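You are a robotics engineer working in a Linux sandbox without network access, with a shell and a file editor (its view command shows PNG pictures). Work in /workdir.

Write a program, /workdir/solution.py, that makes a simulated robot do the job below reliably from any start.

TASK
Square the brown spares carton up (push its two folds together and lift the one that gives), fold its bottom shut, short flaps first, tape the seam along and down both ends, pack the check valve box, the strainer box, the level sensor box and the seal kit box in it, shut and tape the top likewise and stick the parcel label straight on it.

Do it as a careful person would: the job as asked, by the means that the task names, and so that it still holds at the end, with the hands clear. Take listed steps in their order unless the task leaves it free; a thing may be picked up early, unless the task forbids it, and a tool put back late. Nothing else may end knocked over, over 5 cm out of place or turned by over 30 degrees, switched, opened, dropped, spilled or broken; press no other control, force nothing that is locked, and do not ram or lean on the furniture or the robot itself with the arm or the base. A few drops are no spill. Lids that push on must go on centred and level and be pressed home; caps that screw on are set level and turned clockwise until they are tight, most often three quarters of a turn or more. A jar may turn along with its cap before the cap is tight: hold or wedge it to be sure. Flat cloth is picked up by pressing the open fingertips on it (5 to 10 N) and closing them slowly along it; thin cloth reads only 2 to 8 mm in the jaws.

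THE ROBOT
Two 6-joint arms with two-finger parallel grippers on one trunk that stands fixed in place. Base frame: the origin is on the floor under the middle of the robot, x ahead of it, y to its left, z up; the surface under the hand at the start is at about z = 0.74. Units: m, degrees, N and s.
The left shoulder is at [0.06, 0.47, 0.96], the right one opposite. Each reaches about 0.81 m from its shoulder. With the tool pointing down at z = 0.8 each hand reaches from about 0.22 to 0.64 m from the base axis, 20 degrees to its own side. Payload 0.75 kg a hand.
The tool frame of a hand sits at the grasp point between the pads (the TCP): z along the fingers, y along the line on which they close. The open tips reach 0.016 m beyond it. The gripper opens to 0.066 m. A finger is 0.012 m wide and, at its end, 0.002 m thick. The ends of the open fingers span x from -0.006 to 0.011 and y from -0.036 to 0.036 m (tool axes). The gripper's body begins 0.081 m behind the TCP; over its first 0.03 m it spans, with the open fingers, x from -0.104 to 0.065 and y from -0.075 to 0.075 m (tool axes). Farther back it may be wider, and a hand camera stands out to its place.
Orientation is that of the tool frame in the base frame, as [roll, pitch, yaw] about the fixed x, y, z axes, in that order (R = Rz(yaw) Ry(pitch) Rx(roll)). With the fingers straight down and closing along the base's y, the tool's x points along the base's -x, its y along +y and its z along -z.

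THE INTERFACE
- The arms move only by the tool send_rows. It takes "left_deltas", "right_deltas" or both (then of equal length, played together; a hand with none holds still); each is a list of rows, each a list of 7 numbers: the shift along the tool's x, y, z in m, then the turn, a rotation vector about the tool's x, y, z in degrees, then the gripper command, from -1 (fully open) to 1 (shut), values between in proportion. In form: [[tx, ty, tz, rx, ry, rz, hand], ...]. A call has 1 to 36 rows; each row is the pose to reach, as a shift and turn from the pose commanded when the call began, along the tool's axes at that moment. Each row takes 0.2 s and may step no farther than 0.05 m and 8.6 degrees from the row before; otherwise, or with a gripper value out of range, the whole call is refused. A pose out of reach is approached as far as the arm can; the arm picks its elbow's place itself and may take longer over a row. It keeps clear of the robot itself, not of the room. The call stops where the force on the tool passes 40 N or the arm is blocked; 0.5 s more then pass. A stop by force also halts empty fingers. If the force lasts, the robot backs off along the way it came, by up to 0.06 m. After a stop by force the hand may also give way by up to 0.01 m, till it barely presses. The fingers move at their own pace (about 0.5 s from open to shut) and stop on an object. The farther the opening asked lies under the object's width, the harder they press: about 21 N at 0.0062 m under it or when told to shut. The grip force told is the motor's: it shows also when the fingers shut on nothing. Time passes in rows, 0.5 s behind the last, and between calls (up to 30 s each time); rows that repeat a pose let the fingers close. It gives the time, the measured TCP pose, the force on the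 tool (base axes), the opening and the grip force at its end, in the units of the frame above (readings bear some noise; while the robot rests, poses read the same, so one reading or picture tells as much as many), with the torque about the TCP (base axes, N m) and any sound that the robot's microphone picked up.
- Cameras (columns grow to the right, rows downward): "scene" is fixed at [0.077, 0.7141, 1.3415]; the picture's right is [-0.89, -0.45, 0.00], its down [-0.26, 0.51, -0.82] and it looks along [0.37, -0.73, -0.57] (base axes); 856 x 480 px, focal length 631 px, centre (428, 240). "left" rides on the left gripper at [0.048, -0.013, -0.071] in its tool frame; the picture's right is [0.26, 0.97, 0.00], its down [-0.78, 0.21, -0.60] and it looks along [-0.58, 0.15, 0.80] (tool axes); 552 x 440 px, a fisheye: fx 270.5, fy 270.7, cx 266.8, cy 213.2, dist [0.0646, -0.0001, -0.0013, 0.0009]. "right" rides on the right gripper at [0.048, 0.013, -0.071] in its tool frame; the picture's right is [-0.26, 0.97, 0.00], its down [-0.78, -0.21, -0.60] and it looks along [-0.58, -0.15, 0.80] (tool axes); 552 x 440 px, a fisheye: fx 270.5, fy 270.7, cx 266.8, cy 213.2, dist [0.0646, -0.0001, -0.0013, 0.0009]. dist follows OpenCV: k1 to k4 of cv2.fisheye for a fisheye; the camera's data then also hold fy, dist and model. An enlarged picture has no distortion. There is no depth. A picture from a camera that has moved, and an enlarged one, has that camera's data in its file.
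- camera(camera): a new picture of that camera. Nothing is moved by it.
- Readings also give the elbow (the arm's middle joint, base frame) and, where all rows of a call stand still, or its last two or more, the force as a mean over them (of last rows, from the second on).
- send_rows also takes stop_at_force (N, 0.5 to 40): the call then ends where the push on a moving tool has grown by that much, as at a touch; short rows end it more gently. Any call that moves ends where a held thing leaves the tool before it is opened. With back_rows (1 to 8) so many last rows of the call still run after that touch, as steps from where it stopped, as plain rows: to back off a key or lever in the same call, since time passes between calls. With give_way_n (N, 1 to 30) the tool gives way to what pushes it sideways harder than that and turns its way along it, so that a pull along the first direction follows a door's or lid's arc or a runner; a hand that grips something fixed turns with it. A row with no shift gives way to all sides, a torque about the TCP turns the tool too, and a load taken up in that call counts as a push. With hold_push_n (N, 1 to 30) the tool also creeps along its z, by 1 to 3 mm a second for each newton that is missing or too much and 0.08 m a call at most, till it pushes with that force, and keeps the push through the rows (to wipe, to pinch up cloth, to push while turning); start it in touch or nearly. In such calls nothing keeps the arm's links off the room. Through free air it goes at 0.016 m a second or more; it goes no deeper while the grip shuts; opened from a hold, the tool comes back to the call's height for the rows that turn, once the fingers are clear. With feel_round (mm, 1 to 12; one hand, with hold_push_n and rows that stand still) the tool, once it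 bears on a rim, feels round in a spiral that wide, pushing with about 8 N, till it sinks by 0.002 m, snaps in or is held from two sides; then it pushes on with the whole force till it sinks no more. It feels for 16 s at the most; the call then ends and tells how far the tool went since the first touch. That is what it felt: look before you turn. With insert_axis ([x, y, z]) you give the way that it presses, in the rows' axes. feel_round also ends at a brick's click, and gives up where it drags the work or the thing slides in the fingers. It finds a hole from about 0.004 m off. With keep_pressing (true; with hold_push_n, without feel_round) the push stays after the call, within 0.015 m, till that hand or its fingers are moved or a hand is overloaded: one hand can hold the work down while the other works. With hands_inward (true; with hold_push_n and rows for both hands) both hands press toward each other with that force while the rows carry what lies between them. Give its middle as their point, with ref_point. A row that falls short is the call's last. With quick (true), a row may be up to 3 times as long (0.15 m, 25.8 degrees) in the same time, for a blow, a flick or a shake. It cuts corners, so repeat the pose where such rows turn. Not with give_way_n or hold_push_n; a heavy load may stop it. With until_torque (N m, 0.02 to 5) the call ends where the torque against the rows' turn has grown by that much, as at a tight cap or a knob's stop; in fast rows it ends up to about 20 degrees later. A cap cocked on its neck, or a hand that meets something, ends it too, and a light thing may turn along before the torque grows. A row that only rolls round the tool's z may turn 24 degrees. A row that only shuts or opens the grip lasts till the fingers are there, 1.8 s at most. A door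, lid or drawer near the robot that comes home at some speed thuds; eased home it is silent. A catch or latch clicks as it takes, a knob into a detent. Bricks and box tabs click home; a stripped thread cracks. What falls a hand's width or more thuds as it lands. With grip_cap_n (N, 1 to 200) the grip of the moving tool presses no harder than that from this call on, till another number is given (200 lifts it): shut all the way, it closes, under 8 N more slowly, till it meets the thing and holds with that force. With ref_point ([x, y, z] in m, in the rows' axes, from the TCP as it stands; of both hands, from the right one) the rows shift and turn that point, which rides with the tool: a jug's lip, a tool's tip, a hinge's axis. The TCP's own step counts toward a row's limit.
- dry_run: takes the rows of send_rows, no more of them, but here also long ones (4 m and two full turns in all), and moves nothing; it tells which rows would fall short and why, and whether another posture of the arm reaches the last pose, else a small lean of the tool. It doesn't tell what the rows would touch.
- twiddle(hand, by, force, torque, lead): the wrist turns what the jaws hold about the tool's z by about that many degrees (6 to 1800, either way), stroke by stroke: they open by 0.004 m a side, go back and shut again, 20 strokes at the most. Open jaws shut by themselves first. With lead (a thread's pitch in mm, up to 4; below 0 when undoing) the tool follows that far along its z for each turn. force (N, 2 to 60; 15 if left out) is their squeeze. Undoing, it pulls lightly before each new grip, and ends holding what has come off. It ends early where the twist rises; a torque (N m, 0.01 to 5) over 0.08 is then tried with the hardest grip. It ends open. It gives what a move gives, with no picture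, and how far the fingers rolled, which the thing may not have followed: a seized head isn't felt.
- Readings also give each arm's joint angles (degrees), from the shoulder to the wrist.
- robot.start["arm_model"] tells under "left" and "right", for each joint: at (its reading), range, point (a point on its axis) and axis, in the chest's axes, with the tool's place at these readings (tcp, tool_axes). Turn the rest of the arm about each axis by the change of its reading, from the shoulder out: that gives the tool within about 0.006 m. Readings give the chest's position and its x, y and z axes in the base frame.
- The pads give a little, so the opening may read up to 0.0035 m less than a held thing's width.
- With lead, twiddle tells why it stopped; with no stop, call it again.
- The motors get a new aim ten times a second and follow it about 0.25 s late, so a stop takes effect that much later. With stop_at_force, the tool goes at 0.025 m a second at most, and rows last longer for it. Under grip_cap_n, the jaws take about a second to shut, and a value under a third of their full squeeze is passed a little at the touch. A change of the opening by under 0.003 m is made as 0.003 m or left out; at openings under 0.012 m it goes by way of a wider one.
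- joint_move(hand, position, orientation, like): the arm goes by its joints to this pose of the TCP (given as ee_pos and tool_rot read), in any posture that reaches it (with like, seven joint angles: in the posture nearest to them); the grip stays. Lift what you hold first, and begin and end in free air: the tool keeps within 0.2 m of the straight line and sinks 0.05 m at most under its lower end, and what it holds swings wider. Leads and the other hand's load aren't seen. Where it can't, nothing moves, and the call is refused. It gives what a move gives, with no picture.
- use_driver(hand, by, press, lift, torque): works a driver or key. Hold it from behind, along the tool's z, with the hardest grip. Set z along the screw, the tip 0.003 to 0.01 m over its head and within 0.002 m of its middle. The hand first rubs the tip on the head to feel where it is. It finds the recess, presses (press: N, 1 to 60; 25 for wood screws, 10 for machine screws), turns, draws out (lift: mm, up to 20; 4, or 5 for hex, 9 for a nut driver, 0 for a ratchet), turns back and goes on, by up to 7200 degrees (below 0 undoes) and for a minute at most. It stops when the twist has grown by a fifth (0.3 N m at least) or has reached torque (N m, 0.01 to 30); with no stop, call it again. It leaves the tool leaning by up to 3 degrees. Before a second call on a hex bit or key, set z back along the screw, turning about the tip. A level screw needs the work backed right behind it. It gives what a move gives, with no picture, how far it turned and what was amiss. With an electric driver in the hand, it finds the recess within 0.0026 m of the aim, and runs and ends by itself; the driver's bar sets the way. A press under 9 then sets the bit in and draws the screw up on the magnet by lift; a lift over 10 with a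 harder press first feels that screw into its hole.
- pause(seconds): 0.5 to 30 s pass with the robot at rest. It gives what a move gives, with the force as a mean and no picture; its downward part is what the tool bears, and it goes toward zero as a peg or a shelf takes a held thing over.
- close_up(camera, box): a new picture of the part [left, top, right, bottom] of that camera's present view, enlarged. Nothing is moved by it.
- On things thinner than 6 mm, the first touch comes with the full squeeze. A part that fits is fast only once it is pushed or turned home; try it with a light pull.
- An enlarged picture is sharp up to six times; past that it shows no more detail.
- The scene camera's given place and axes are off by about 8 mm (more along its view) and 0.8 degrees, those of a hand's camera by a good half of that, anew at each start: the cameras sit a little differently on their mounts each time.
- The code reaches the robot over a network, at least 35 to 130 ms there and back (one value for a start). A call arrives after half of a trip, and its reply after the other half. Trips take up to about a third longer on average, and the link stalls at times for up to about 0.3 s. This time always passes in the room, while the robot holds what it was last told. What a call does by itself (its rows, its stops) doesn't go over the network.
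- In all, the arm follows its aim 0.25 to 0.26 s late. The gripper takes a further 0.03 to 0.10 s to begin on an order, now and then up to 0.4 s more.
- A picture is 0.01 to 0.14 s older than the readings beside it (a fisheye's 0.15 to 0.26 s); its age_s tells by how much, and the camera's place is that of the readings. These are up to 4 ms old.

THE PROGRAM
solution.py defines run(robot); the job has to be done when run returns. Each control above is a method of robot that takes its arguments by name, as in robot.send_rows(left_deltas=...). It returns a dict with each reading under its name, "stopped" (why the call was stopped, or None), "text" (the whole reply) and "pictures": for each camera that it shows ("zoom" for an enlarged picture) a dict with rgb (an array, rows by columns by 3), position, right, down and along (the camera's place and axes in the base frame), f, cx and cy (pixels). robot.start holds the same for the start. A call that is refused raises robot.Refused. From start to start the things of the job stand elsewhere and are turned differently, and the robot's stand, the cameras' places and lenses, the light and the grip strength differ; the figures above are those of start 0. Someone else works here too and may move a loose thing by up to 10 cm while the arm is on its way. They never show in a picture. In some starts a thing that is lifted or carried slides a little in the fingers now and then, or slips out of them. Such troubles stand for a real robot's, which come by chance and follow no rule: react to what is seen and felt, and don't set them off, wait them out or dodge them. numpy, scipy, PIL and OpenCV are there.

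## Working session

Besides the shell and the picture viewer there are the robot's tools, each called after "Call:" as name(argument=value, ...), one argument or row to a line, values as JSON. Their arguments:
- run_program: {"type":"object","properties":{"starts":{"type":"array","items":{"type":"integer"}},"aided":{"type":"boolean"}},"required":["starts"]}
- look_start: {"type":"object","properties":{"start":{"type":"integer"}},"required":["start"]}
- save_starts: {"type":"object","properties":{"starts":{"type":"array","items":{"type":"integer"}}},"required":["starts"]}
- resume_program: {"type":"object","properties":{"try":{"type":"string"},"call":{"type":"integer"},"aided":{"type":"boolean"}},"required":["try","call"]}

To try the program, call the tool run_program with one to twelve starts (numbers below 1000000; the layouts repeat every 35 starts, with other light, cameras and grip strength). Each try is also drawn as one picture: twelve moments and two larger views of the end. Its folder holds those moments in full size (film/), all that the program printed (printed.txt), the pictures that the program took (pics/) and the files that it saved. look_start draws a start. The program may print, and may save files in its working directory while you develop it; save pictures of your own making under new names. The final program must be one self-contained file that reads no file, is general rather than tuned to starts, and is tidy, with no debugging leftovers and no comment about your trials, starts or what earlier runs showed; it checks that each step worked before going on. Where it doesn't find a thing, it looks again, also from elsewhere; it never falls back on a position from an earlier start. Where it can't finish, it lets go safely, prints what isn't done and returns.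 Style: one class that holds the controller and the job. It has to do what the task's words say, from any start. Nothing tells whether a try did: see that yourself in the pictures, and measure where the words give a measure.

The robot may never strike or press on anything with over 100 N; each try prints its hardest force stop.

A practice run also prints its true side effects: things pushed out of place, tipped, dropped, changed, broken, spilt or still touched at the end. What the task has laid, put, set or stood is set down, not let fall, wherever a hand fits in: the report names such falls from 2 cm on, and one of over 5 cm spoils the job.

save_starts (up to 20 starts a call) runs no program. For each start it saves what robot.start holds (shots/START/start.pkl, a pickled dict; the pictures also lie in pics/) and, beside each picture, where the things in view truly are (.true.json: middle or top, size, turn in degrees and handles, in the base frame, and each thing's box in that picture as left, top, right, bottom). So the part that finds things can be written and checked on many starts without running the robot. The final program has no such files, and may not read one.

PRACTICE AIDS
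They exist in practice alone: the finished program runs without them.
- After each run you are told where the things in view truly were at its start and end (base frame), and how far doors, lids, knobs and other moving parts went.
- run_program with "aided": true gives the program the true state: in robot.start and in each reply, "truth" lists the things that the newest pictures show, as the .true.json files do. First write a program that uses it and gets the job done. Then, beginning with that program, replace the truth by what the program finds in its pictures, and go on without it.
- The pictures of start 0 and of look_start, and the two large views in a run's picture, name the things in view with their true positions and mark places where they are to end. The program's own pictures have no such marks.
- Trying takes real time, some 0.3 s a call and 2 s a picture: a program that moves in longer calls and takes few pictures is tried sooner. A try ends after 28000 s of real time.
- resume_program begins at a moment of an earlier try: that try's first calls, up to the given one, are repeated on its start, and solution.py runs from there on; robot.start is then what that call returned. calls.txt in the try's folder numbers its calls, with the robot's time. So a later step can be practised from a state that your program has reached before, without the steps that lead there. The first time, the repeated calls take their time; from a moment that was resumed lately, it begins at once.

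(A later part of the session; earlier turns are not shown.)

```bash
cd /workdir; cat src/50_carton.py src/70_job.py
```

```text
    # ---- squaring and turning the carton

    def slide_flat(self, goal):
        """Slides the flat carton to the goal under two pressing fingertips."""

        def finger(hand, z, share=0.0, tilt=30, swing=0):
            place = (0.085 if hand == "left" else -0.17, 0.03, z)
            axes = leaning(tilt, OWN_END[hand] + SIDE[hand] * swing)
            return blend(self.carton, goal, share) @ tool_at(place, axes, (0, 0, TIP))

        sliding = [(0.009, share) for share in np.linspace(0, 1, 5)]
        styles = [{"tilt": tilt, "swing": swing} for tilt in (25, 40, 52) for swing in (0, 35, -30)]
        finger = self.line_up("carton", finger, [(0.1,), *sliding, (0.07, 1)], dict.fromkeys(SIDE, 0), styles)
        self.both(finger, [(0.025,)])
        self.settle(*SIDE)
        self.both(finger, sliding[:1], step=0.003, pushes=dict.fromkeys(SIDE, -UP * 4))
        self.both(finger, sliding[1:], step=0.007, twist=2)
        self.both(finger, [(0.02, 1), (0.07, 1)], step=0.01, pushes=dict.fromkeys(SIDE, np.zeros(3)))
        self.note("carton", goal)

    def square_up(self):
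        """Pushes the folds together, lifts the right one and bends the tube past square so that it stays open."""
        table = dict.fromkeys(SIDE, 0.0)

        def left(x, z):
            return self.carton @ chisel("left", x, table["left"] + z)

        def arc(angle, reach, tilt=41, rise=0.0):
            x, z = -LONG / 2 - reach * cos(angle), 0.0035 + reach * sin(angle)
            return self.carton @ chisel("right", x, table["right"] + z + rise, tilt)

        def over(angles):
            return [arc(angle, WIDE, 3, -0.011 * min(1, (150 - angle) / 40)) for angle in angles]

        def tips():
            return [carry(inv(self.carton) @ self.where(hand), CHISEL[hand]) for hand in SIDE]

        def span():
            return np.linalg.norm(np.subtract(*tips()))

        def approach():
            self.approach("left", [left(0.135, 0.12), left(0.107, 0), left(0.27, 0.15)], gap=0)
            self.approach("right", [arc(first, 0.175, rise=0.11), *(arc(angle, WIDE) for angle in np.linspace(first, 90, 4)),
                                    *over((90, 145))], gap=JAW)

        first = min(90, (*self.forms["carton"], 2)[1])
        self.close_in("carton", SIDE, approach)
        if first < 10 and apart(self.carton, self.flat_place) > 0.05:
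            raise Trouble("the carton is not where there is room to square it")
        self.glide(left(0.13, 0.02), arc(first, 0.172, rise=0.012))
        self.settle(*SIDE)
        if first < 10:
            self.glide(left(0.13, -0.004), arc(0, 0.172, rise=-0.0075), step=0.003, rest=2, pushes=dict.fromkeys(SIDE, -UP * 2))
            table = {hand: tip[2] for hand, tip in zip(SIDE, tips())}
            self.glide(left(0.13, 0.02), arc(first, 0.172, rise=0.012), step=0.006, pushes=dict.fromkeys(SIDE, np.zeros(3)))
        wanted = rise = (0, 0.002, -0.0015, 0.001, 0.003)[self.tries % 5]
        for _ in range(3):
            self.glide(left(0.122, 0.001), arc(first, 0.164, rise=rise), step=0.005, pushes={"left": -UP})
            self.glide(left(0.106, 0.001), arc(first, 0.14, rise=rise), step=0.004)
            miss = carry(inv(self.carton) @ arc(first, 0.147, rise=wanted), CHISEL["right"])[2] - tips()[1][2]
            if abs(miss) < 0.001 or first > 10:
                break
            rise += 0.8 * miss
        shut = span()
        self.glide(right=[arc(angle, 0.135 + angle / 6000, rise=rise) for angle in np.arange(first, max(first, 34) + 1, 2)])
        if first < 10 and span() > shut - 0.009:
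            self.glide(right=[arc(20, 0.148), arc(first, 0.148), arc(first, 0.17)], step=0.006)
            raise Trouble("the carton's folds did not give")
        self.glide(right=[arc(angle, 0.143 if angle < 61 else 0.146) for angle in np.linspace(max(first, 36), 90, 14)])
        self.glide(right=arc(90, 0.146, 3))
        self.glide(right=arc(90, 0.139, 3), step=0.003)
        self.expect_carton(self.carton, lying("bottom"), [lying("bottom", 55), lying("bottom", 25), (flat_shape,)])
        self.glide(left=[left(0.135, 0.004), left(0.16, 0.1), left(0.27, 0.15)], step=0.015, pushes={"left": np.zeros(3)})
        self.glide(right=over(range(90, 146, 5)), step=0.01, rest=2)
        self.glide(right=over(range(145, 89, -5)), step=0.01)
        self.back_off("right", self.carton[:3, :3] @ vec(-0.02, 0, 0.04))

    def check_hold(self):
        if np.linalg.norm(np.subtract(*(carry(self.where(hand), (0, 0, TIP)) for hand in SIDE))) < LONG - 0.012:
            raise Trouble("the carton slipped from between the hands")

    def lay_down(self):
        """Squeezes the end walls between both hands, and rolls the carton till its open end faces the robot."""
        self.flaps("bottom")
        goal, (across, height) = self.bench @ pose((0, -0.035, 0)), AXLE
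        level, lift = WIDE / 2 + across + 0.002, np.hypot(height, WIDE / 2 + across) + 0.02

        def tip(hand, out, z, share=0.0, toward=0):
            axis = blend(self.carton @ pose((0, across, 0)), goal, share)
            return shifted(axis, UP * z) @ spindle(hand, out, 90 * share, toward)

        def squeeze(frame, force):
            return {hand: -SIDE[hand] * force * frame[:3, 0] for hand in SIDE}

        held = END - 0.002
        turning = [(held, lift, share) for share in np.linspace(0, 1, 7)]
        stations = [(0.15, height + 0.03), (0.14, height), *turning, (held, level, 1), (0.15, level, 1)]
        tip = self.line_up("carton", tip, stations, {"left": 0, "right": JAW}, [{"toward": way} for way in (0, -20, 20)])
        self.mishaps["carton"] = [lying("top")]
        self.both(tip, stations[1:2])
        self.settle(*SIDE)
        self.both(tip, [(END + 0.004, height)], step=0.005)
        self.both(tip, [(held, height)], step=0.001, pushes=squeeze(self.carton, 6))
        self.both(tip, turning[:1], step=0.008)
        self.check_hold()
        self.both(tip, turning[1:], step=0.01, twist=5, pushes=squeeze(goal, 6))
        self.check_hold()
        self.both(tip, [(held, level, 1)], step=0.008)
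        self.both(tip, [(END + 0.004, level, 1)], step=0.001, pushes=squeeze(goal, 0))
        self.expect_carton(goal, lying("top"), [self.forms["carton"]])
        self.both(tip, stations[-1:], step=0.008)

    def stand_up(self, side):
        """Pinches the upper flap of the lying carton, swings that end up and sets the carton down on the bench."""
        along, out, first = 0.025, HALF_TUBE - 0.018, 25

        def pinch(hand, roll=first, rise=None, back=0.0, tilt=35):
            _, shear, foot = self.forms["carton"]
            start = self.carton @ pose((along - WIDE * cos(shear), out, 0))
            share, height = 0, WIDE * sin(shear) + 0.016
            if rise is not None:
                share, height = min(roll / 90, 1) ** 1.5, (foot + out) * sin(roll) + WIDE * abs(cos(roll)) + rise
            spot = blend(start, self.bench @ pose((along, -WIDE / 2, 0)), share)
            return spot @ tool_at(UP * height, rx(roll - 90) @ leaning(tilt, 0, "over"), (0, 0, back))

        if self.forms["carton"][0] is not tube_shape:
            raise Trouble("the carton does not lie on its side")
        self.park("right")
        swing = [(roll, 0.025) for roll in np.linspace(first, 90, 8)]
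        stations = [(first, None, 0.09), (), *swing, (90, 0), (90, 0, 0.08)]
        pinch = self.line_up("carton", pinch, stations, {"left": JAW}, [{"tilt": tilt} for tilt in (35, 42, 25)])
        self.glide(left=pinch("left", first, None, 0.045))
        self.settle("left")
        self.glide(left=pinch("left"), step=0.008)
        self.jaws(left=0)
        self.mishaps["carton"] = [standing(side)]
        self.glide(left=[pinch("left", *station) for station in swing], step=0.01, twist=4)
        self.glide(left=pinch("left", 90, 0), step=0.004)
        self.settle("left")
        self.jaws(left=0.03)
        away = pinch("left", 90, 0, 0.08)
        self.expect_carton(self.bench, standing(side), [self.forms["carton"]])
        self.glide(left=away, step=0.012)

    # ---- flaps

    def splay_long_flaps(self):
        """Bends both long top flaps outward, to make room for a hand."""
        hinge = SHUT["top"] - 0.0025

        def finger(hand, angle, off=0.004, out=0.056):
            s = SIDE[hand]
            place = (0, s * (0.073 + out * sin(angle) - off * cos(angle)), hinge + out * cos(angle) + off * sin(angle))
            return self.carton @ tool_at(place, leaning(36, OWN_END[hand], "under"), (0, 0, TIP))

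        bend = [(angle,) for angle in range(0, 76, 5)]
        finger = self.line_up("carton", finger, [(0, 0.02, 0.13), *bend[::3]], dict.fromkeys(SIDE, 0))
        self.both(finger, [(0, 0.02)], step=0.012)
        self.settle(*SIDE)
        self.both(finger, bend[:4], step=0.005, pushes=dict.fromkeys(SIDE, -UP * 3))
        self.both(finger, bend[4:], step=0.008)
        self.call("pause", seconds=10)
        self.both(finger, [*bend[:3:-2], (15, 0.015, 0.07), (5, 0.02, 0.13)], pushes=dict.fromkeys(SIDE, np.zeros(3)))
        self.expect_carton(self.carton, standing("top", -42, -42), [standing("top", *pair) for pair in ((-10, -55), (-55, -10))])

    def fold_short_flaps(self, side):
        """Bends both short flaps far in, so that they stay about level when let go."""
        hinge = SHUT[side] - 0.006

        def straddle(hand, angle, off=0.002, out=0.045):
            s = SIDE[hand]
            axes = leaning(np.interp(angle, (0, 60, 100, 150), (50, 45, 33, 20)), OWN_END[hand])
            place = (s * (LONG / 2 - out * sin(angle) + off * cos(angle)), 0, hinge + out * cos(angle) + off * sin(angle))
            return self.carton @ tool_at(place, axes, (0, 0.034 * np.sign(axes[2, 1]), TIP))

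        bend = [(angle,) for angle in range(2, 147, 4)]
        straddle = self.line_up("carton", straddle, [(0, 0.05), *bend[::4]], dict.fromkeys(SIDE, JAW))
        self.both(straddle, [(0, 0.015)])
        self.settle(*SIDE)
        self.both(straddle, bend[:18])
        self.both(straddle, bend[18:], pushes={hand: -2 * UP + 1.5 * s * self.carton[:3, 0] for hand, s in SIDE.items()})
        self.settle(*SIDE)
        self.call("pause", seconds=28)
        self.both(straddle, [*bend[:12:-3], (50, 0.04, 0.07)], pushes=dict.fromkeys(SIDE, np.zeros(3)))
        form = self.forms["carton"]
        self.expect_carton(self.carton, (*form[:5], 86), [(*form[:5], 45), form])

    def fold_long_flaps(self, side, goal):
        """Pinches and folds both long flaps, takes the carton to the goal and leaves the left hand holding them down."""
        shut = SHUT[side]

        def pinch(hand, share, back=0.0, way=0.0, rise=0.0, tilt=60):
            first = self.forms["carton"][3 + (hand == "right")]
            return blend(self.carton, goal, way) @ flap_grip(hand, shut + rise, first + (74 - first) * share, back, tilt)

        folding = [(share, 0, 0, -0.003) for share in np.linspace(0, 1, 16)]
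        moving = [(1, 0, way, 0) for way in np.linspace(0, 1, 5)]
        styles = [{"tilt": tilt} for tilt in (60, 52, 68, 44, 76)]
        pinch = self.line_up("carton", pinch, [(0, 0.08), *folding[::3], *moving], dict.fromkeys(SIDE, 0.05), styles)
        self.settle(*SIDE)
        self.both(pinch, [(0,)], step=0.01)
        self.settle(*SIDE)
        self.jaws(0, 0)
        for first, last in ((0, 7), (7, 10), (10, 12), (12, 16)):
            self.both(pinch, folding[first:last], twist=5)
            if self.lag(*SIDE) > 0.018:
                self.both(pinch, folding[last::-1], twist=5)
                raise Trouble("the long flaps jam on the short ones")
        self.both(pinch, moving, step=0.008, twist=3)
        self.settle(*SIDE, within=0.003)
        self.note("carton", goal)
        self.blocks["carton"] = [block(goal, (-END, -0.08, 0), (END, 0.08, shut + 0.055))]
        self.mishaps["carton"] = [standing(side, 50, 50, 88)]
        self.call("pause", seconds=10)
        eased = np.interp(42, (self.forms["carton"][3], 74), (0, 1))
        with suppress(Trouble):
            self.glide(left=[pinch("left", share, 0, 1) for share in np.linspace(0.97, eased, 6)], twist=5)
        self.jaws(left=0.025)
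        self.glide(left=pinch("left", eased, 0.06, 1), step=0.015)
        self.straddle_seam(side)
        self.jaws(right=0.012)
        self.glide(right=[pinch("right", 0.95, 0.05, 1), pinch("right", 0.95, 0.09, 1, 0.04)], step=0.012)
        self.press_seam(side)

    def clamp(self, side, y, z):
        return self.carton @ tool_at((0.07, y, SHUT[side] + z), leaning(45, 0, "under"), (0.006, 0, TIP))

    def straddle_seam(self, side):
        """Sets one fingertip of the left hand on each long flap."""
        clamp = partial(self.clamp, side)
        self.approach("left", [clamp(0.012, 0.085), clamp(0, 0)], gap=JAW)
        self.glide(left=clamp(0.012, 0.055))
        self.settle("left")
        self.glide(left=[clamp(0.012, 0.038), clamp(0.005, 0.027), clamp(0, 0.017)], step=0.006, rest=2,
                   gaps={"left": [JAW, JAW, 0.055]}, pushes={"left": -UP * 6})

    def press_seam(self, side):
        self.glide(left=self.clamp(side, 0, 0), step=0.004, rest=2, gaps={"left": [0.055, 0.046]}, pushes={"left": -UP * 17})
        self.expect_carton(self.carton, standing(side, 90, 90, 90), [standing(side, 50, 50, 88)])


    # ---- the job

    def side_up(self):
        shape, *values = self.forms["carton"]
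        return min(SHUT, key=lambda side: abs(SHUT[side] - values[0])) if shape is standing_shape else None

    def flaps(self, side):
        """How far the near, the far and the short flaps of a side were last seen to be folded in."""
        if self.side_up() != side:
            raise Trouble(f"the carton does not stand with its {side} up")
        return self.forms["carton"][3:]

    def open_tube(self):
        if self.forms["carton"][0] is flat_shape:
            self.plan_places()
            self.clear_boxes()
            if apart(self.carton, self.flat_place) > 0.01:
                self.slide_flat(self.flat_place)
        self.square_up()

    def is_square(self):
        self.inspect("carton", *SIDE)
        return self.forms["carton"][0] is tube_shape and self.forms["carton"][1] > 76

    def stand_tube_up(self):
        if self.tries and not self.is_square():
            self.open_tube()
            if not self.is_square():
                raise Trouble("the carton does not stay square")
        self.stand_up("bottom")

    def stands(self, side):
        self.inspect("carton", *SIDE)
        return self.side_up() == side

    def shorts_are_in(self, side):
        self.inspect("carton", *SIDE)
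        return self.flaps(side)[2] > 76

    def shut_and_tape(self, side):
        longs = self.flaps(side)[:2]
        if self.tries:
            self.retrieve_gun()
        if self.tries and max(longs) < 30:
            self.fold_short_flaps(side)
        if min(longs) < 80:
            self.fold_long_flaps(side, self.tape_places[side])
        else:
            self.straddle_seam(side)
            self.press_seam(side)
        self.inspect("carton", "right")
        if min(self.flaps(side)[:2]) < 80:
            raise Trouble("the long flaps are not held down")
        self.take_gun()
        self.tape_seam(side)
        self.put_gun()

    def is_wide_open(self):
        self.inspect("carton", *SIDE)
        return max(self.flaps("top")[:2]) < -28

    def pack_boxes(self):
        self.park("right")
        for name in BOXES:
            if name in self.things:
                self.pack(name)

    def is_packed(self):
        """Looks for the boxes in the carton, and on the table for any that is not seen there."""
        views = self.inspect("carton", *SIDE)
        for name in BOXES:
            if self.in_carton(name, views):
                self.things.pop(name, None)
                self.blocks.pop(name, None)
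            elif name not in self.things:
                self.recognise(name, self.overview(SIDE), anywhere=True)
        return not self.things.keys() & BOXES

    def steps(self):
        """What each step is for, how it is done and how it is checked."""

        def closing(side):
            return [(f"fold the {side}'s short flaps", partial(self.fold_short_flaps, side), partial(self.shorts_are_in, side)),
                    (f"shut and tape the {side}", partial(self.shut_and_tape, side), partial(self.is_taped, side))]

        return [("find the things", self.survey, lambda: "unknown" not in self.blocks),
                ("square the carton up", self.open_tube, self.is_square),
                ("stand it bottom up", self.stand_tube_up, partial(self.stands, "bottom")),
                *closing("bottom"),
                ("put the tape gun aside", self.retrieve_gun, self.gun_is_back),
                ("lay the carton on its side", self.lay_down, partial(self.stands, None)),
                ("stand it upright", partial(self.stand_up, "top"), partial(self.stands, "top")),
                ("open it wide", self.splay_long_flaps, self.is_wide_open),
                ("pack the boxes", self.pack_boxes, self.is_packed),
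                *closing("top"),
                ("stick the label on", self.stick_label, self.is_labelled),
                ("put the tape gun back", self.retrieve_gun, self.gun_is_back)]

    def let_go(self):
        """After a trouble: takes the hands clear, and sets down what they still hold."""
        for hand in ("right", "left"):
            name = self.holding[hand]
            if name in MODELS and self.opening(hand) < 0.008:
                self.note(name, on_table(*place_of(self.where(hand) @ inv(self.held[hand])), MODELS[name][1]))
                self.unload(hand)
                self.may_have_toppled(name)
            with suppress(Trouble, self.robot.Refused):
                if not self.holding[hand] and self.gap[hand] < 0.01:
                    self.jaws(**{hand: min(JAW, self.opening(hand) + 0.012)})
                self.withdraw(hand)
        for hand, put in (("right", self.put_gun), ("left", self.put_box)):
            with suppress(Trouble, self.robot.Refused):
                if self.holding[hand] in MODELS:
                    put()

    def attempt(self, step, check):
        """Does a step till it is seen to have worked, and tells whether it did."""
        for self.tries in range(TRIES):
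            for action in (step, check):
                try:
                    if action() and action is check:
                        return True
                except (Trouble, self.robot.Refused) as trouble:
                    print(f"Trouble: {trouble}.")
                    self.let_go()
        return False

    def work(self):
        steps = self.steps()
        while steps and self.attempt(*steps[0][1:]):
            del steps[0]
        if steps:
            self.let_go()
        for hand in SIDE:
            with suppress(Trouble, self.robot.Refused):
                self.park(hand)
        print("Not done: " + ", ".join(step[0] for step in steps) + "." if steps else "All steps are done.")
```

```bash
cd /workdir; sed -n '/== stand/,/FAILED/p' runs/058_start27/log.txt | cut -c1-220; sed -n 125,150p runs/058_start27/calls.txt; ls runs/058_start27 runs/058_start27/pics | head -80
```

```text
== stand tries 1 call 126 t 243 wall 271
 [130] carto clo 75 mv -0,-1,1 err 2,2,1,0 form [6, 1, -2, 2] w83 B1/1/0/0 T././1/-0
 STOP 137 fold_sho16 stopped in row 2 (left hand): the force on the tool passed its limit at 46 N (the readings are from after the 
 [145] carto ins 9/8/8/41/9/5/38/10/7/52/14/8 mv -10,-37,49 err 10,0,1,0 form [18, 5, 4, 0] w65 B0/-0/1/1 T1/./1/-1
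 TROUBLE 146 the right hand cannot work at [ 0.454 -0.126  0.875] ['fold_sho1476', 'line_up988', 'close_in1186']
 [152] carto ins 76 mv -6,-1,1 err 4,-0,0,1 form [24, 1, 1, 2] w65 B0/-0/1/1 T1/1/1/.
 TROUBLE 153 the right hand cannot work at [ 0.461 -0.127  0.875] ['fold_sho1476', 'line_up988', 'close_in1186']
 [159] carto ins 77 mv -0,0,-0 err 3,-0,-1,0 form [25, 0, 0, 2] w65 B0/-0/1/1 T1/1/1/.
FAILED shortsb RuntimeError('gave up') []
125 243.3 s send_rows
126 243.4 s camera
127 248.2 s send_rows
128 251.8 s send_rows
129 251.8 s camera
130 251.9 s camera
131 253.5 s send_rows
132 254.6 s send_rows
133 259.0 s send_rows
134 263.6 s send_rows
135 264.7 s send_rows
136 265.7 s send_rows
137 266.7 s send_rows
138 267.9 s send_rows
139 296.5 s pause
140 299.5 s send_rows
141 300.3 s joint_move
142 304.1 s send_rows
143 304.3 s camera
144 307.7 s send_rows
145 307.8 s camera
146 313.8 s send_rows
147 315.6 s send_rows
148 317.4 s send_rows
149 320.8 s send_rows
150 320.9 s camera
runs/058_start27:
calls.txt
film
film.png
log.txt
pics
printed.txt
r0010cart.pkl
r0039chec.pkl
r0039gun.pkl
r0039labe.pkl
r0039leaf.pkl
r0039leve.pkl
r0039seal.pkl
r0039stra.pkl
r0041chec.pkl
r0043chec.pkl
r0056cart.pkl
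r0066cart.pkl
r0104cart.pkl
r0107cart.pkl
r0126cart.pkl
r0130cart.pkl
r0145cart.pkl
r0152cart.pkl
r0159cart.pkl
solution.py
state_failed.pkl
state_square.pkl
state_stand.pkl
state_survey.pkl

runs/058_start27/pics:
000_left.json
000_left.png
000_right.json
000_right.png
000_scene.json
000_scene.png
003_left.json
003_left.png
005_left.json
005_left.png
009_right.json
009_right.png
012_right.json
012_right.png
016_left.json
016_left.png
018_left.json
018_left.png
021_left.json
021_left.png
023_left.json
023_left.png
026_left.json
026_left.png
029_left.json
029_left.png
035_right.json
035_right.png
037_right.json
037_right.png
040_right.json
040_right.png
042_right.json
042_right.png
046_right.json
046_right.png
049_right.json
049_right.png
054_left.json
054_left.png
056_left.json
056_left.png
072_left.json
072_left.png
073_right.json
073_right.png
083_left.json
```

```bash
cd /workdir; cat src/20_motion.py
```

```text
# ---------------------------------------- the hands' poses at the carton

CHISEL = {"left": (0, 0, TIP), "right": (0, -JAW / 2, TIP)}


def chisel(hand, x, z, tilt=41):
    """A fingertip at a fold of the lying carton: the left jaws are shut, of the open right ones the lower is used."""
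    return tool_at((x, 0, z), leaning(tilt, OWN_END[hand]) @ rz(OWN_END[hand]), CHISEL[hand])


def spindle(hand, out, angle=0.0, toward=0):
    """Fingertips on an end wall, for a roll about x: the shut left ones are a pivot, the open right ones turn."""
    axes = leaning(55, toward) if hand == "left" else rx(angle) @ leaning(90, 180, "under")
    return tool_at((SIDE[hand] * out, 0, 0), axes, (0, 0, TIP))


def flap_grip(hand, shut, angle, back=0.0, tilt=60):
    """The jaws astride the end of a long flap that is folded in by an angle: the near flap for the left hand."""
    s = SIDE[hand]
    flap = pose((0, s * 0.073, shut - 0.0025), rx(s * angle))
    return flap @ tool_at((s * 0.088, 0, 0.052), leaning(tilt, OWN_END[hand], "over"), (0, 0, back))


def descent(grip):
    """The way of a hand down to a grip, from where its camera sees the thing."""
    return [grip @ pose((0, 0, -0.09)), shifted(grip, UP * 0.06), grip]


def sweep(hand, tools):
    """Points of the hand in all of these poses, with the left jaws shut and the right ones open."""
    return np.vstack([carry(tool, hand_points(JAW * (hand == "right"))) for tool in tools])


# --------------------------------------------------------------- the robot

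class CartonPacker:
    """The controller of both arms, and the job."""

    def __init__(self, robot):
        self.robot = robot
        self.reading = robot.start
        self.heard = []
        self.errors = {hand: ERRORS.copy() for hand in SIDE}
        self.mount = {hand: inv(self.read_pose(hand)) @ camera_pose(robot.start["pictures"][hand]) for hand in SIDE}
        self.table_tint = {}
        self.load = {hand: None for hand in SIDE}
        self.cargo = {hand: np.zeros((0, 3)) for hand in SIDE}
        self.gap = {hand: JAW for hand in SIDE}
        self.push = {hand: np.zeros(3) for hand in SIDE}
        self.tip = {hand: np.zeros(3) for hand in SIDE}
        self.command = {hand: self.read_pose(hand) for hand in SIDE}
        self.goal = {hand: self.joints(hand) for hand in SIDE}
        self.drag = {hand: np.zeros(6) for hand in SIDE}
        self.trim = {hand: np.zeros(6) for hand in SIDE}
        self.adrift = {hand: True for hand in SIDE}
        self.blocks = {"table": [block(pose(), (0, -2, 0), (2, 2, TABLE))],
                       "stand": [block(pose(), (-1, -0.7, 0), (0.18, 0.7, PLATE))]}
        self.gun_home = self.gun_spot = None
        self.things, self.forms = {}, {name: model[:1] for name, model in MODELS.items()}
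        self.mishaps = {name: [] for name in MODELS}
        self.holding, self.held = dict.fromkeys(SIDE), dict.fromkeys(SIDE)
        self.tries = 0

    # ---- readings

    def call(self, name, **arguments):
        reply = getattr(self.robot, name)(**arguments)
        self.reading = {**self.reading, **reply}
        self.heard += str(reply.get("heard", "")).replace(",", " ").split()
        return reply

    def read_pose(self, hand):
        axes = Rotation.from_euler("xyz", self.reading[hand + "_tool_rot"], degrees=True)
        return pose(self.reading[hand + "_ee_pos"], axes.as_matrix())

    def read_joints(self, hand):
        return np.delete(np.array(self.reading[hand + "_joint angles"], float), 2)

    def joint_error(self, hand, q):
        return self.errors[hand][:6] + self.errors[hand][6:12] * weight_torques(hand, q, self.load[hand])

    def joints(self, hand):
        """The true joint angles, as far as the calibration knows them."""
        q = self.read_joints(hand)
        return q + self.joint_error(hand, q)

    def where(self, hand):
        return forward(hand, self.joints(hand))

    def aimed(self, hand):
        return forward(hand, self.goal[hand])

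    def opening(self, hand):
        return self.reading[hand + "_opening"]

    def lag(self, *hands):
        """How far the tools are held back from their aims, at most."""
        return max(np.linalg.norm((self.where(hand) - self.aimed(hand))[:3, 3]) for hand in hands)

    def hold(self, hand, name, held, points):
        """Notes what a hand holds: held is the tool's pose in the thing's frame, and points are its outline."""
        self.holding[hand], self.held[hand], self.cargo[hand] = name, held, carry(inv(held), points)
        self.blocks.pop(name, None)

    def unload(self, hand):
        self.holding[hand], self.load[hand], self.tip[hand], self.cargo[hand] = None, None, np.zeros(3), np.zeros((0, 3))

    # ---- motion

    def command_for(self, hand, q, drag, push=(0, 0, 0)):
        """The pose to ask for, so that the joints come to rest at q despite sag, friction and a push."""
        torques = weight_torques(hand, q, self.load[hand])
        sag = vec(0, 0.21, 0.08, 0.6, 0.25, 0) * torques
        friction = vec(0.13, 0.5 + 0.06 * torques[1], 0.25, 0.1, 0.15, 0.15)
        asked = q - self.joint_error(hand, q) - sag + friction * drag + self.trim[hand]
        asked += GIVE * push_torques(hand, q, push, self.tip[hand])
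        asked[2] = max(asked[2], 19)
        return forward(hand, asked)

    def anchor(self, hand):
        """Makes the commanded pose known again, in free air."""
        q, self.trim[hand], self.drag[hand] = self.joints(hand), np.zeros(6), np.zeros(6)
        target = self.command_for(hand, q, 0)
        angles = Rotation.from_matrix(target[:3, :3]).as_euler("xyz", degrees=True)
        try:
            reply = self.call("joint_move", hand=hand, position=target[:3, 3].tolist(), orientation=angles.tolist(),
                              like=np.insert(q, 2, 0).tolist())
        except self.robot.Refused:
            return
        self.command[hand], self.goal[hand], self.adrift[hand] = target, q, bool(reply["stopped"])

    def follow(self, paths, gaps=None, pushes=None, rest=0):
        """Plays joint paths of one or both arms together.

        gaps are the jaws' openings: one value, or a list spread over the path.
        pushes are forces to exert; they build up along the path and then stay.
        """
        moving = max(len(path) for path in paths.values())
        steps = [{} for _ in range(moving + rest)]
        for hand, path in paths.items():
            q, drag = self.goal[hand], self.drag[hand]
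            gap = np.atleast_1d((gaps or {}).get(hand, self.gap[hand]))
            push = np.asarray((pushes or {}).get(hand, self.push[hand]), float)
            for i, step in enumerate(steps):
                goal, share = path[min(i, len(path) - 1)], min((i + 1) / moving, 1)
                drag = np.clip(drag + (goal - q) / 0.4, -1, 1)
                force = self.push[hand] + (push - self.push[hand]) * share
                step[hand] = (self.command_for(hand, goal, drag, force), goal, drag, force,
                              np.interp(share, np.linspace(0, 1, len(gap)), gap))
                q = goal
        stops = 0
        while steps:
            steps = self.bridged(steps)
            stopped = self.send(steps[:36])
            if not stopped:
                steps = steps[36:]
                continue
            stops += 1
            if stops > 1 or "force" not in stopped and "reach" not in stopped:
                raise Trouble(stopped)
            misses = [sum(np.abs(step[hand][1] - self.goal[hand]).sum() for hand in step) for step in steps[:36]]
            steps = steps[int(np.argmin(misses)) + 2 * ("reach" in stopped):]

    def bridged(self, steps):
        """The steps, with more of them wherever one would be too long for a row."""
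        hands, out = list(steps[0]), []
        last = {hand: self.command[hand] for hand in hands}
        for step in steps:
            between = spread([[last[hand], step[hand][0]] for hand in hands], 0.045, 8.2)
            out += [{hand: (poses[i], *step[hand][1:]) for hand, poses in zip(hands, between)}
                    for i in range(len(between[0]))]
            last = {hand: step[hand][0] for hand in hands}
        return out

    def send(self, steps):
        """Sends one call of rows and tells why it stopped, if it did."""
        rows = {}
        for hand in steps[0]:
            moves = [(inv(self.command[hand]) @ step[hand][0], 1 - 2 * step[hand][4] / JAW) for step in steps]
            rows[hand + "_deltas"] = [[*map(float, (*move[:3, 3], *turn_of(move), np.clip(grip, -1, 1)))]
                                      for move, grip in moves]
        reply = self.call("send_rows", **rows)
        stopped = reply["stopped"] or next((key for key in reply if "out of reach" in key), None)
        for hand, step in steps[-1].items():
            self.command[hand], self.goal[hand], self.drag[hand], self.push[hand], self.gap[hand] = step
        for hand in SIDE:
            if stopped and (hand in steps[0] or hand in stopped):
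                self.goal[hand], self.adrift[hand], self.push[hand] = self.joints(hand), True, np.zeros(3)
                self.command[hand] = self.read_pose(hand) if reply["stopped"] else self.command_for(
                    hand, self.goal[hand], self.drag[hand])
        return stopped

    def glide(self, left=None, right=None, step=0.02, twist=6.0, rest=1, **options):
        """Moves the tools along straight lines through the given poses."""
        ways = {hand: way if isinstance(way, list) else [way]
                for hand, way in (("left", left), ("right", right)) if way is not None}
        legs = max(len(way) for way in ways.values())
        ways = {hand: [self.aimed(hand)] + (way + [way[-1]] * legs)[:legs] for hand, way in ways.items()}
        paths = {}
        for hand, poses in zip(ways, spread(list(ways.values()), step, twist)):
            paths[hand] = trace(hand, self.goal[hand], poses)
            if paths[hand] is None:
                raise Trouble(f"the {hand} hand cannot reach {poses[-1][:3, 3].round(3)}")
        self.follow(paths, rest=rest, **options)

    def settle(self, *hands, within=0.002, rounds=3):
        """Trims the command till the tools stand where they are aimed."""
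        for _ in range(rounds):
            off = [hand for hand in hands if self.lag(hand) > within]
            if not off:
                break
            for hand in off:
                self.trim[hand] = np.clip(self.trim[hand] + 0.8 * (self.goal[hand] - self.joints(hand)), -1.5, 1.5)
            self.follow({hand: [self.goal[hand]] for hand in off}, rest=1)

    def jaws(self, left=None, right=None):
        gaps = {hand: gap for hand, gap in (("left", left), ("right", right)) if gap is not None}
        self.follow({hand: [self.goal[hand]] for hand in gaps}, gaps, rest=3)

    # ---- free travel

    def obstacles(self, without=()):
        return [one for name, some in self.blocks.items() if name not in without for one in some]

    def body(self, hand, q, gap=JAW):
        """Points of the hand, of what it holds and of the forearm, and the thickness round each."""
        tool, _, places = links(hand, q)
        points = np.vstack([carry(tool, np.vstack([hand_points(gap), self.cargo[hand]])),
                            np.linspace(places[2], places[3], 7)])
        return points, 0.04 * (np.arange(len(points)) >= len(points) - 7)

    def room(self, hand, q, without=(), gap=JAW):
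        """The free space between an arm and each obstacle, the other arm last."""
        points, thick = self.body(hand, q, gap)
        space = (distances(self.obstacles(without), points) - thick).min(1)
        others, thicker = self.body(OTHER[hand], self.goal[OTHER[hand]])
        return np.append(space, (cdist(points, others) - thick[:, None] - thicker).min() - 0.02)

    def route(self, hand, goal):
        """Joint waypoints to the goal that keep clear of all obstacles."""
        start, lever = self.goal[hand], vec(10, 10, 8, 4, 4, 3) / 1000
        need = np.minimum(0.03, np.minimum(self.room(hand, start), self.room(hand, goal)) - 0.003)
        known = {}

        def free(a, b):
            key = (*a, *b)
            if key not in known:
                shares = np.linspace(0, 1, 3 + int(np.abs(b - a) @ lever / 0.04))[1:]
                shares = shares[np.argsort(np.abs(shares - 0.5))]
                known[key] = all((self.room(hand, a + (b - a) * share) >= need).all() for share in shares)
            return known[key]

        def exits(q):
            tool = forward(hand, q)
            moves = [UP * 0.06, UP * 0.13, UP * 0.22, -tool[:3, 2] * 0.06, UP * 0.07 - tool[:3, 2] * 0.1]
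            found = [inverse(hand, shifted(tool, move), q) for move in moves]
            found += [q - vec(0, more, 0, 0, 0, 0) for more in (15, 30, 50)]
            return [q] + [p for p in found if p is not None and abs(p[3] - q[3]) < 60 and p[1] > -70]

        ways = [[start, a, b, goal] for a in exits(start) for b in exits(goal)]
        ways.sort(key=lambda way: (np.abs(np.diff(way, axis=0)) @ lever).sum())
        chance = np.random.default_rng(0)
        for way in [ways[i] for i in chance.integers(len(ways), size=400)]:
            middle = (way[1] + way[2]) / 2 + chance.normal(size=6) * (20, 15, 20, 15, 25, 15) - (0, 20, 0, 0, 0, 0)
            ways.append(way[:2] + [np.clip(middle, LOW + (10, 35, 45, 10, 10, 10), HIGH - 20)] + way[2:])
        for way in ways:
            legs = [(a, b) for a, b in zip(way, way[1:]) if a is not b]
            if all(free(a, b) for a, b in legs):
                return [b for _, b in legs]
        raise Trouble(f"the {hand} arm finds no free way")

    def travel(self, hand, goal, gap=None):
        """Moves an arm through free air to joint angles."""
        if self.adrift[hand]:
            self.anchor(hand)
        self.trim[hand], path = np.zeros(6), [self.goal[hand]]
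        for end in self.route(hand, goal):
            probes = [forward(hand, q) for q in np.linspace(path[-1], end, 13)]
            moves = [inv(a) @ b for a, b in zip(probes, probes[1:])]
            count = 12 * max(max(np.linalg.norm(m[:3, 3]) / 0.035, np.linalg.norm(turn_of(m)) / 7) for m in moves)
            count = int(np.ceil(max(count, np.abs(end - path[-1]).max() / 10, 1)))
            path += list(np.linspace(path[-1], end, count + 1)[1:])
        self.follow({hand: path[1:]}, None if gap is None else {hand: gap}, {hand: np.zeros(3)}, rest=1)

    def effort(self, hand, path, without, gap=JAW):
        """How awkward a joint path is: near limits, or near things that are not being worked on."""
        blocks, bodies = self.obstacles(without), [self.body(hand, q, gap) for q in path[::-max(3, len(path) // 12)]]
        return strain(path) + max(np.maximum(0.012 + thick - distances(blocks, points), 0).sum()
                                  for points, thick in bodies) / 0.01

    def easiest(self, hand, ways, costs=None, without=("carton",), gap=JAW):
        """The cost and number of the easiest way, and the joint angles to begin it with."""
        costs = costs or [0] * len(ways)
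        options = [(self.effort(hand, path, without, gap) + np.abs(path[0] - self.goal[hand]).sum() / 400 + costs[i],
                    i, path[0]) for i, way in enumerate(ways) for path in postures(hand, way)]
        return min(options, key=lambda option: option[0], default=(np.inf, None, None))

    def approach(self, hand, *ways, gap=None, **options):
        """Goes to the start of the easiest way, in a posture that can follow it. Tells which way that is."""
        _, which, first = self.easiest(hand, ways, gap=self.gap[hand] if gap is None else gap, **options)
        if first is None:
            raise Trouble(f"the {hand} hand cannot work at {ways[0][-1][:3, 3].round(3)}")
        self.travel(hand, first, gap)
        return which

    def line_up(self, name, tool, stations, gaps, styles=({},)):
        """Brings hands to the first station of a move on a thing, each in the style and roll that suit it best.

        tool(hand, *station, **style) gives a pose; the result is that function with the choices made.
        """
        options, chosen = [(style, roll) for style in styles for roll in ROLLS], {}

        def approach():
            for hand, gap in gaps.items():
                ways = [[tool(hand, *station, **style) @ roll for station in stations] for style, roll in options]
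                costs = [styles.index(style) / 6 for style, _ in options]
                chosen[hand] = options[self.approach(hand, *ways, gap=gap, costs=costs, without=(name,))]

        self.close_in(name, gaps, approach)
        return lambda hand, *station: tool(hand, *station, **chosen[hand][0]) @ chosen[hand][1]

    def both(self, tool, stations, **options):
        self.glide(*[[tool(hand, *station) for station in stations] for hand in SIDE], **options)

    def back_off(self, hand, by):
        self.glide(**{hand: shifted(self.aimed(hand), by)}, step=0.012, pushes={hand: np.zeros(3)})

    def withdraw(self, hand):
        """Takes a hand back along its fingers, and then up till it is clear of everything."""
        self.back_off(hand, UP * 0.015 - self.aimed(hand)[:3, 2] * (0 if self.holding[hand] else 0.04))
        for _ in range(6):
            if self.room(hand, self.goal[hand], ("stand",))[:-1].min() < 0.015:
                self.back_off(hand, UP * 0.035 + unit(SHOULDER[hand] - self.aimed(hand)[:3, 3]) * 0.008)

    def park(self, hand):
        self.travel(hand, vec(-5, -25, 95, 0, 90, 0))
```

```bash
cd /workdir; cat dev/devtail.py; cat dev/z5.py dev/z1.py dev/z3.py
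```

```text
# ======== development only
import time,signal,pickle,builtins,base64,zlib,traceback,sys,os
np.set_printoptions(precision=4, suppress=True, linewidth=200)
_T0=time.time(); _LOG=[]; MOCK=bool(os.environ.get('MOCKRUN'))
def log(*a):
    if not _LOG: _LOG.append(open('log.txt','w'))
    builtins.print(*a,file=_LOG[0],flush=True)
def keep(name,obj): pickle.dump(obj,open(name+'.pkl','wb'))
TN={'carton':('brown spares carton',180),'label':('parcel label',-90),'gun':('blue tape gun',0),'leaflet':('carton leaflet',90),**{n:(n+' box',0) for n in BOXES}}
SPY=[]
def mm(v): return ','.join(f'{1000*x:.0f}' for x in v)
def angles(T):
    g=lambda n:(f"{T['brown spares carton '+n]['now']:.0f}" if 'brown spares carton '+n in T else '.')
    return f"w{g('left wall') if g('left wall')!='.' else g('right wall')} "+' '.join(e[0].upper()+'/'.join(g(f'{s} {e} flap') for s in('front','back','left','right')) for e in('bottom','top'))
def true_frame(c,name,T):
    t=T.get(TN[name][0])
    if not t or name not in c.things: return None
    F=c.things[name]
    if name=='carton' and c.forms[name][0] is standing_shape:
        yaw=yaw_of(F)+wrap(t['yaw']-yaw_of(F),180); b=T.get('brown spares carton back wall'); y=rz(yaw)[:,1]
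        m=(np.array(t['centre'])+b['centre'])/2 if b else np.array(t['centre'])-y*.075*np.sign((np.array(t['centre'])-F[:3,3])@y)
        return on_table(*m[:2],yaw)
    return on_table(*t['centre'][:2],t['yaw']+TN[name][1],MODELS[name][1])@pose((-.0965*(name=='leaflet'),0,0))
class Dev(CartonPacker):
    n=0; seen={}; limit=5000; T={}; scores=[]; short=0
    def call(s,name,**kw):
        if time.time()-_T0>s.limit: raise SystemExit('watchdog')
        signal.alarm(400)
        r=super().call(name,**kw); s.n+=1
        if name in('send_rows','joint_move'): s.T={}
        if name in('camera','close_up'): s.T={**s.T,**{t['name']:t for t in r.get('truth') or []}}
        for k in r:
            if 'out of reach' in k: log(' SHORT',s.n,s.at(),k[:5],str(r[k])[:90])
        if r.get('stopped'): log(' STOP',s.n,s.at(),r['stopped'][:110])
        if r.get('heard'):
            w=str(r['heard']).replace(',',' ').split(); log(' ~',s.n,s.at(),' '.join(f'{w.count(x)}{x}' for x in dict.fromkeys(w)))
        return r
    def at(s):
        f=sys._getframe(1)
        while f.f_back and f.f_code.co_name in('call','send','follow','glide','both','roll','back_off','travel','approach','settle','jaws','anchor','bite','dab','<lambda>','close_in','line_up','follow'): f=f.f_back
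        return f'{f.f_code.co_name[:8]}{f.f_lineno-f.f_code.co_firstlineno}'
    def look(s,hand):
        v=super().look(hand); v['n']=s.n; v['T']=s.T; return v
    def judge(s,*a):
        r=super().judge(*a); s.scores.append(r); return r
    def follow(s,paths,*a,**k):
        if MOCK:
            for h,p in paths.items():
                x=strain(np.array(p)); B=[s.body(h,q,s.gap[h]) for q in p[::-3]]; tag=s.at().rstrip("0123456789")
                if x>5 and tag not in('overview','varied_v'): s.seen[f'{h[0]} strain {tag}']=max(round(x),s.seen.get(f'{h[0]} strain {tag}',0))
                for n,b in s.blocks.items():
                    r=min((distances(b,P)-t).min() for P,t in B)
                    if r<.002 and n not in('table','carton') and not(tag[:4] in('take','drag','put_') and n in(*BOXES,'gun')) and not(tag[:5] in('stick','peel_') and n=='label') and not(tag[:4] in('shut','swiv') and n=='gun'):
                        w=f'{h[0]} {n[:5]} {tag}'; s.seen[w]=min(round(1000*r),s.seen.get(w,9))
        return super().follow(paths,*a,**k)
    def bare(s):
        d={k:v for k,v in s.__dict__.items() if k not in('robot','reading','scores')}
        d['forms']=(s.forms['carton'][0].__name__,*s.forms['carton'][1:]); d['mishaps']=[(f[0].__name__,*f[1:]) for f in s.mishaps['carton']]
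        return {**d,'reading':{k:v for k,v in s.reading.items() if k not in('pictures','truth','text')}}
    def recognise(s,name,views,anywhere=False,least=None):
        s.scores=[]; old=s.things.get(name); T={}
        for v in views: T.update(v['T'])
        if not MOCK: keep(f'r{s.n:04d}{name[:4]}',(s.bare(),name,[{k:x for k,x in v.items() if k not in('tints','shown')} for v in views]))
        if MOCK:
            if old is None:
                s.things[name]=pose(); s.note(name,true_frame(s,name,T))
            return True
        ok=super().recognise(name,views,anywhere,least); F=true_frame(s,name,T); o=''
        if ok and old is not None: e=inv(old)@s.things[name]; o+=f' mv {mm(e[:2,3])},{yaw_of(e):.0f}'
        if ok and F is not None: e=inv(F)@s.things[name]; o+=f' err {mm(e[:3,3])},{wrap(yaw_of(e),180):.0f}'
        if name=='carton' and s.forms[name][1:]: o+=f" form {np.round(s.forms[name][1:][-4:][:1+3*(s.forms[name][0] is standing_shape)]).astype(int).tolist()} {angles(T)}"
        log(f" [{s.n}] {name[:5]} {sys._getframe(1).f_code.co_name[:3]} {'/'.join(f'{100*r[0]:.0f}' for r in s.scores)}{'' if ok else ' NO'}{o}")
        return ok
    def glide(s,*a,**k):
        super().glide(*a,**k)
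        if SPY and not MOCK:
            tag=s.at()
            if SPY[0](tag): s.spy(tag)
    def spy(s,tag):
        p=s.scene; X=carry(inv(camera_pose(p)),s.where('right')[:3,3]-UP*.08 if tag[:4]=='swiv' else carry(s.carton,(0,0,.1))); u=X[:2]/X[2]*p['f']+(p['cx'],p['cy']); w=int(np.clip(.3*p['f']/X[2],72,400)); h=int(w*.56)
        x=int(np.clip(u[0],w,856-w)); y=int(np.clip(u[1],h,480-h)); r=s.call('close_up',camera='scene',box=[x-w,y-h,x+w,y+h]); t=s.T.get('brown spares carton')
        log(f'  <{s.n}>',tag,' '.join(f"{h[0]}e {mm((s.where(h)-s.aimed(h))[:3,3]@s.carton[:3,:3])}" for h in SIDE),t and f"C {mm(carry(inv(s.carton),t['centre']))} y{wrap(t['yaw']-yaw_of(s.carton),180):.0f} t{t['tilt']}",angles(s.T),s.roller() if tag[:4]=='tape' else s.gunlog() if tag[:4]=='swiv' else '',f"o{1000*s.opening('left'):.0f}" if tag[:4]=='stan' else '')
    def gunlog(s):
        t=s.T.get('blue tape gun'); return t and f"GUN {mm(t['centre'])} y{t['yaw']} t{t['tilt']} tcp {mm(s.where('right')[:3,3])} o{1000*s.opening('right'):.0f}"
    def roller(s):
        t=s.T.get('blue tape gun')
        if not t or not s.load['right'] or 'handles' not in t: return ''
        G=s.where('right')@inv(s.held['right']); a=carry(G,(-.0935,-.017,0))-G[:3,3]; b=np.array(t['handles'][0])-t['centre']
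        R=Rotation.align_vectors([b],[a])[0].as_matrix()@G[:3,:3]; P=np.array(t['centre'])+R@ROLLER; F=true_frame(s,'carton',s.T) if 'brown spares carton' in s.T else s.carton
        return f"ROLL true {mm(carry(inv(F),P))} thought {mm(carry(inv(s.carton)@G,ROLLER))}"
    def plan_places(s):
        super().plan_places(); log(' places',[(*F[:2,3].round(2).tolist(),round(yaw_of(F))) for F in(s.carton,s.flat_place,s.bench)],'edge',round(.4-s.inside(vec(.4,-.2,TABLE)[None]),3))
    def check_held_gun(s):
        old=s.held['right']
        if MOCK: return
        keep(f'r{s.n+1:04d}held',(s.bare(),'held',[]))
        super().check_held_gun(); t=s.T.get('blue tape gun'); o=''
        if t and 'handles' in t: G=s.where('right')@inv(s.held['right']); o=f"err c {mm(G[:3,3]-t['centre'])} h {mm(carry(G,(-.0935,-.017,0))-t['handles'][0])}"
        log(f' [{s.n}] held',mm(s.held['right'][:3,3]),turn_of(inv(old)@s.held['right']).round(1),'roller mv',mm(carry(inv(s.held['right']),ROLLER)-carry(inv(old),ROLLER)),o)
    def tape_seen(s,views,points):
        r=super().tape_seen(views,points); MOCK or log(f' [{s.n}] tape {r:.2f}'); return r if not MOCK else 1-(sys._getframe(1).f_code.co_name=='is_upright')
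    def in_carton(s,name,views):
        if MOCK: return True
        keep(f'r{s.n:04d}in',(s.bare(),name,[{k:x for k,x in v.items() if k not in('tints','shown')} for v in views]))
        r=super().in_carton(name,views); log(f' [{s.n}] in {name[:5]} {r}'); return r
    def lag(s,*h):
        r=super().lag(*h); f=sys._getframe(1).f_code.co_name
        if f!='settle' and not MOCK: log(f' lag {f[:6]} {1000*r:.0f}')
        return r*(f=='settle' or not MOCK)
    def check_hold(s):
        if MOCK: return
        log(f' hold {1000*np.linalg.norm(np.subtract(*(carry(s.where(h),(0,0,TIP)) for h in SIDE))):.0f}'); super().check_hold()
    def is_labelled(s): return MOCK or super().is_labelled()
    def let_go(s):
        e=sys.exc_info()
        if MOCK and e[1]: raise e[1]
        if e[1]: log(' TROUBLE',s.n,str(e[1])[:70],[f'{f.name[:8]}{f.lineno}' for f in traceback.extract_tb(e[2])][1:4])
        super().let_go()
    def mark(s,name):
        if s.seen: log(' ',name,str(s.seen).replace("'",'')); s.seen.clear()
        keep('state_'+name,s.bare()); MOCK or log('==',name,'tries',s.tries+1,'call',s.n,'t',int(s.reading['time_s']),'wall',int(time.time()-_T0))
if MOCK:
    Dev.calibrate=lambda s,views,flat=None:flat and on_table(*flat); Dev.judge=lambda *a:(1,)
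    Dev.outline_table=lambda s,views:setattr(s,'tabletop',block(pose(),(s.robot.edge,-.9,0),(s.robot.edge+.74,.45,2)))
def restore(c,d):
    c.__dict__.update(d); f=lambda x:(globals()[x[0]],*x[1:])
    if 'shape' in d: d={**d,'forms':(d['shape'],*d['forms']['carton']),'mishaps':[]}; c.holding={h:None for h in SIDE}; c.held=dict(c.holding); c.tries=0; c.things={n:on_table(*place_of(F)) if n in BOXES else F for n,F in c.things.items()}
    c.gun_spot=d.get('gun_spot',d['things'].get('gun') if d['gun_home'] is not None else None)
    if d['forms'][0]=='tube_shape': d={**d,'forms':(*d['forms'],HALF_TUBE)[:3],'mishaps':[]}
    c.forms={**{n:m[:1] for n,m in MODELS.items()},'carton':f(d['forms'])}; c.mishaps={**{n:[] for n in MODELS},'carton':[f(x) for x in d['mishaps']]}
def begin(robot):
    signal.alarm(400); c=Dev.__new__(Dev)
    if STATE:
        restore(c,pickle.loads(zlib.decompress(base64.b64decode(STATE)))); c.robot=robot; c.reading={**c.reading,**robot.start}
    else:
        c.__init__(robot); c.scene={k:v for k,v in robot.start['pictures']['scene'].items() if k!='rgb'}
    return c
NAMES='survey square stand shortsb tapeb aside lay upright splay pack shortst tapet label tidy'.split()
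def drive(robot,until=None,before=None):
    c=begin(robot); steps=list(zip(NAMES,c.steps()))
    try:
        for name,(_,step,check) in steps[NAMES.index(FROM)+1 if FROM else 0:]:
            if before: before(c,name)
            if not c.attempt(step,check): raise RuntimeError('gave up')
            c.mark(name)
            if name==until: return c
        for h in SIDE: c.park(h)
    except Exception as e:
        if MOCK: raise
        log('FAILED',name,repr(e),[f'{f.name}{f.lineno}' for f in traceback.extract_tb(sys.exc_info()[2])][1:]); c.mark('failed')
    return c
SPY.append(lambda tag: tag[:4] in('squa','stan','lay_','swiv'))
def spoil(c):
    c.inspect('gun','right'); F=c.things['gun']; c.note('gun',F@pose((0,-.034,0)),(upturned_gun_shape,))
    c.close_in=lambda name,hands,approach:approach()
    try: c.swivel_gun()
    finally: del c.close_in
    c.may_have_toppled('gun'); c.mark('spoiled')
def run(robot):
    c=drive(robot,'upright')
    try:
        if c.side_up()=='top':
            c.park('left'); spoil(c); c.attempt(c.retrieve_gun,c.gun_is_back) if not MOCK else None; c.mark('mended')
    except Exception as e:
        if MOCK: raise
        log('FAILED',repr(e),[f'{f.name}{f.lineno}' for f in traceback.extract_tb(sys.exc_info()[2])][1:])
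def run(robot): drive(robot)
SPY.append(lambda tag: tag[:4] in('slid','squa','turn','spla','fold','tape','stic','pack','drag','stra','pres','peel'))
def run(robot): drive(robot)
```

```bash
cd /workdir; grep -n '^  <' runs/058_start27/log.txt | cut -c1-160 | tail -32; ./pm 058_start27 3 0.8 125 126 129 130 143 145
```

```text
17:  <68> square_u29 le 0,1,1 re -1,-1,0 C -2,-3,0 y-1 t0 w2 B./0/0/0 T./0/0/-0  
18:  <70> square_u32 le 1,-1,3 re -2,3,3 C -2,-3,0 y-1 t0 w2 B./0/0/0 T./0/0/-0  
19:  <72> square_u34 le 2,-2,-1 re -1,-1,-1 C -2,-3,0 y-1 t0 w2 B./0/0/0 T./0/0/-0  
20:  <74> square_u37 le 1,1,0 re 0,0,-0 C -2,-3,0 y-1 t0 w2 B./0/0/0 T./0/0/-0  
21:  <76> square_u38 le 5,-1,-1 re -5,0,-2 C 0,-3,1 y-1 t1 w2 B./0/0/0 T./0/0/-0  
22:  <78> square_u37 le -1,1,-2 re 1,2,-3 C -2,-3,0 y-1 t0 w2 B./0/0/0 T./0/0/-0  
23:  <80> square_u38 le 6,-1,-1 re -6,1,-3 C -1,-4,0 y-1 t0 w2 B./0/0/0 T./0/0/-0  
24:  <82> square_u37 le -1,1,-1 re 1,2,-1 C -1,-4,0 y-1 t0 w2 B./0/0/0 T./0/0/-0  
25:  <84> square_u38 le 6,-1,-1 re -6,-1,-1 C -1,-5,0 y-1 t0 w2 B./0/0/0 T./0/0/-0  
26:  <86> square_u44 le 6,-3,-1 re -6,-2,-1 C -1,-7,0 y-1 t0 w32 B./0/0/0 T./0/0/-0  
27:  <88> square_u48 le 5,-3,-1 re -1,-1,3 C -3,-6,1 y-2 t1 w90 B./0/0/0 T./0/0/-0  
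28:  <90> square_u49 le 5,-3,-2 re -1,-1,2 C -4,-6,1 y-2 t1 w90 B./0/0/0 T./0/0/-0  
29:  <92> square_u50 le 5,-3,-2 re 0,-1,8 C -4,-6,1 y-2 t1 w91 B./0/0/0 T./0/0/-0  
30:  <94> square_u52 le -0,-1,-1 re 2,-1,8 C -4,-6,0 y-2 t0 w91 B0/0/0/0 T./0/./-0  
31:  <96> square_u53 le 1,-0,-1 re -4,-5,17 C 10,-9,0 y-3 t0 w135 B0/0/./0 T0/-6/./-0  
32:  <98> square_u54 le 1,0,-1 re 4,-0,8 C -6,-3,0 y-1 t0 w93 B1/0/./0 T0/-1/./-0  
33:  <100> square_u55 le 1,0,-1 re -1,3,-3 C -6,-3,0 y-1 t0 w84 B./0/0/0 T./-1/1/-0  
37:  <109> stand_up19 le 1,-0,1 re -0,1,-1 C -0,-4,-0 y-2 t0 w84 B1/0/0/0 T./-1/1/.  o66
38:  <111> stand_up21 le 1,0,1 re -1,1,-0 C -0,-4,-0 y-2 t0 w84 B1/0/0/0 T./-1/1/.  o66
39:  <114> stand_up24 le 2,0,-0 re -1,1,1 C 41,94,130 y9 t87 w82 B1/-2/0/0 T./-1/1/.  o2
40:  <116> stand_up25 le -2,-1,11 re -1,2,1 C 37,94,124 y10 t90 w81 B1/1/0/0 T./-1/1/.  o2
41:  <122> stand_up30 le 5,1,-25 re -0,2,1 C 11,76,124 y0 t90 w83 B1/1/0/0 T./-1/1/.  o30
```

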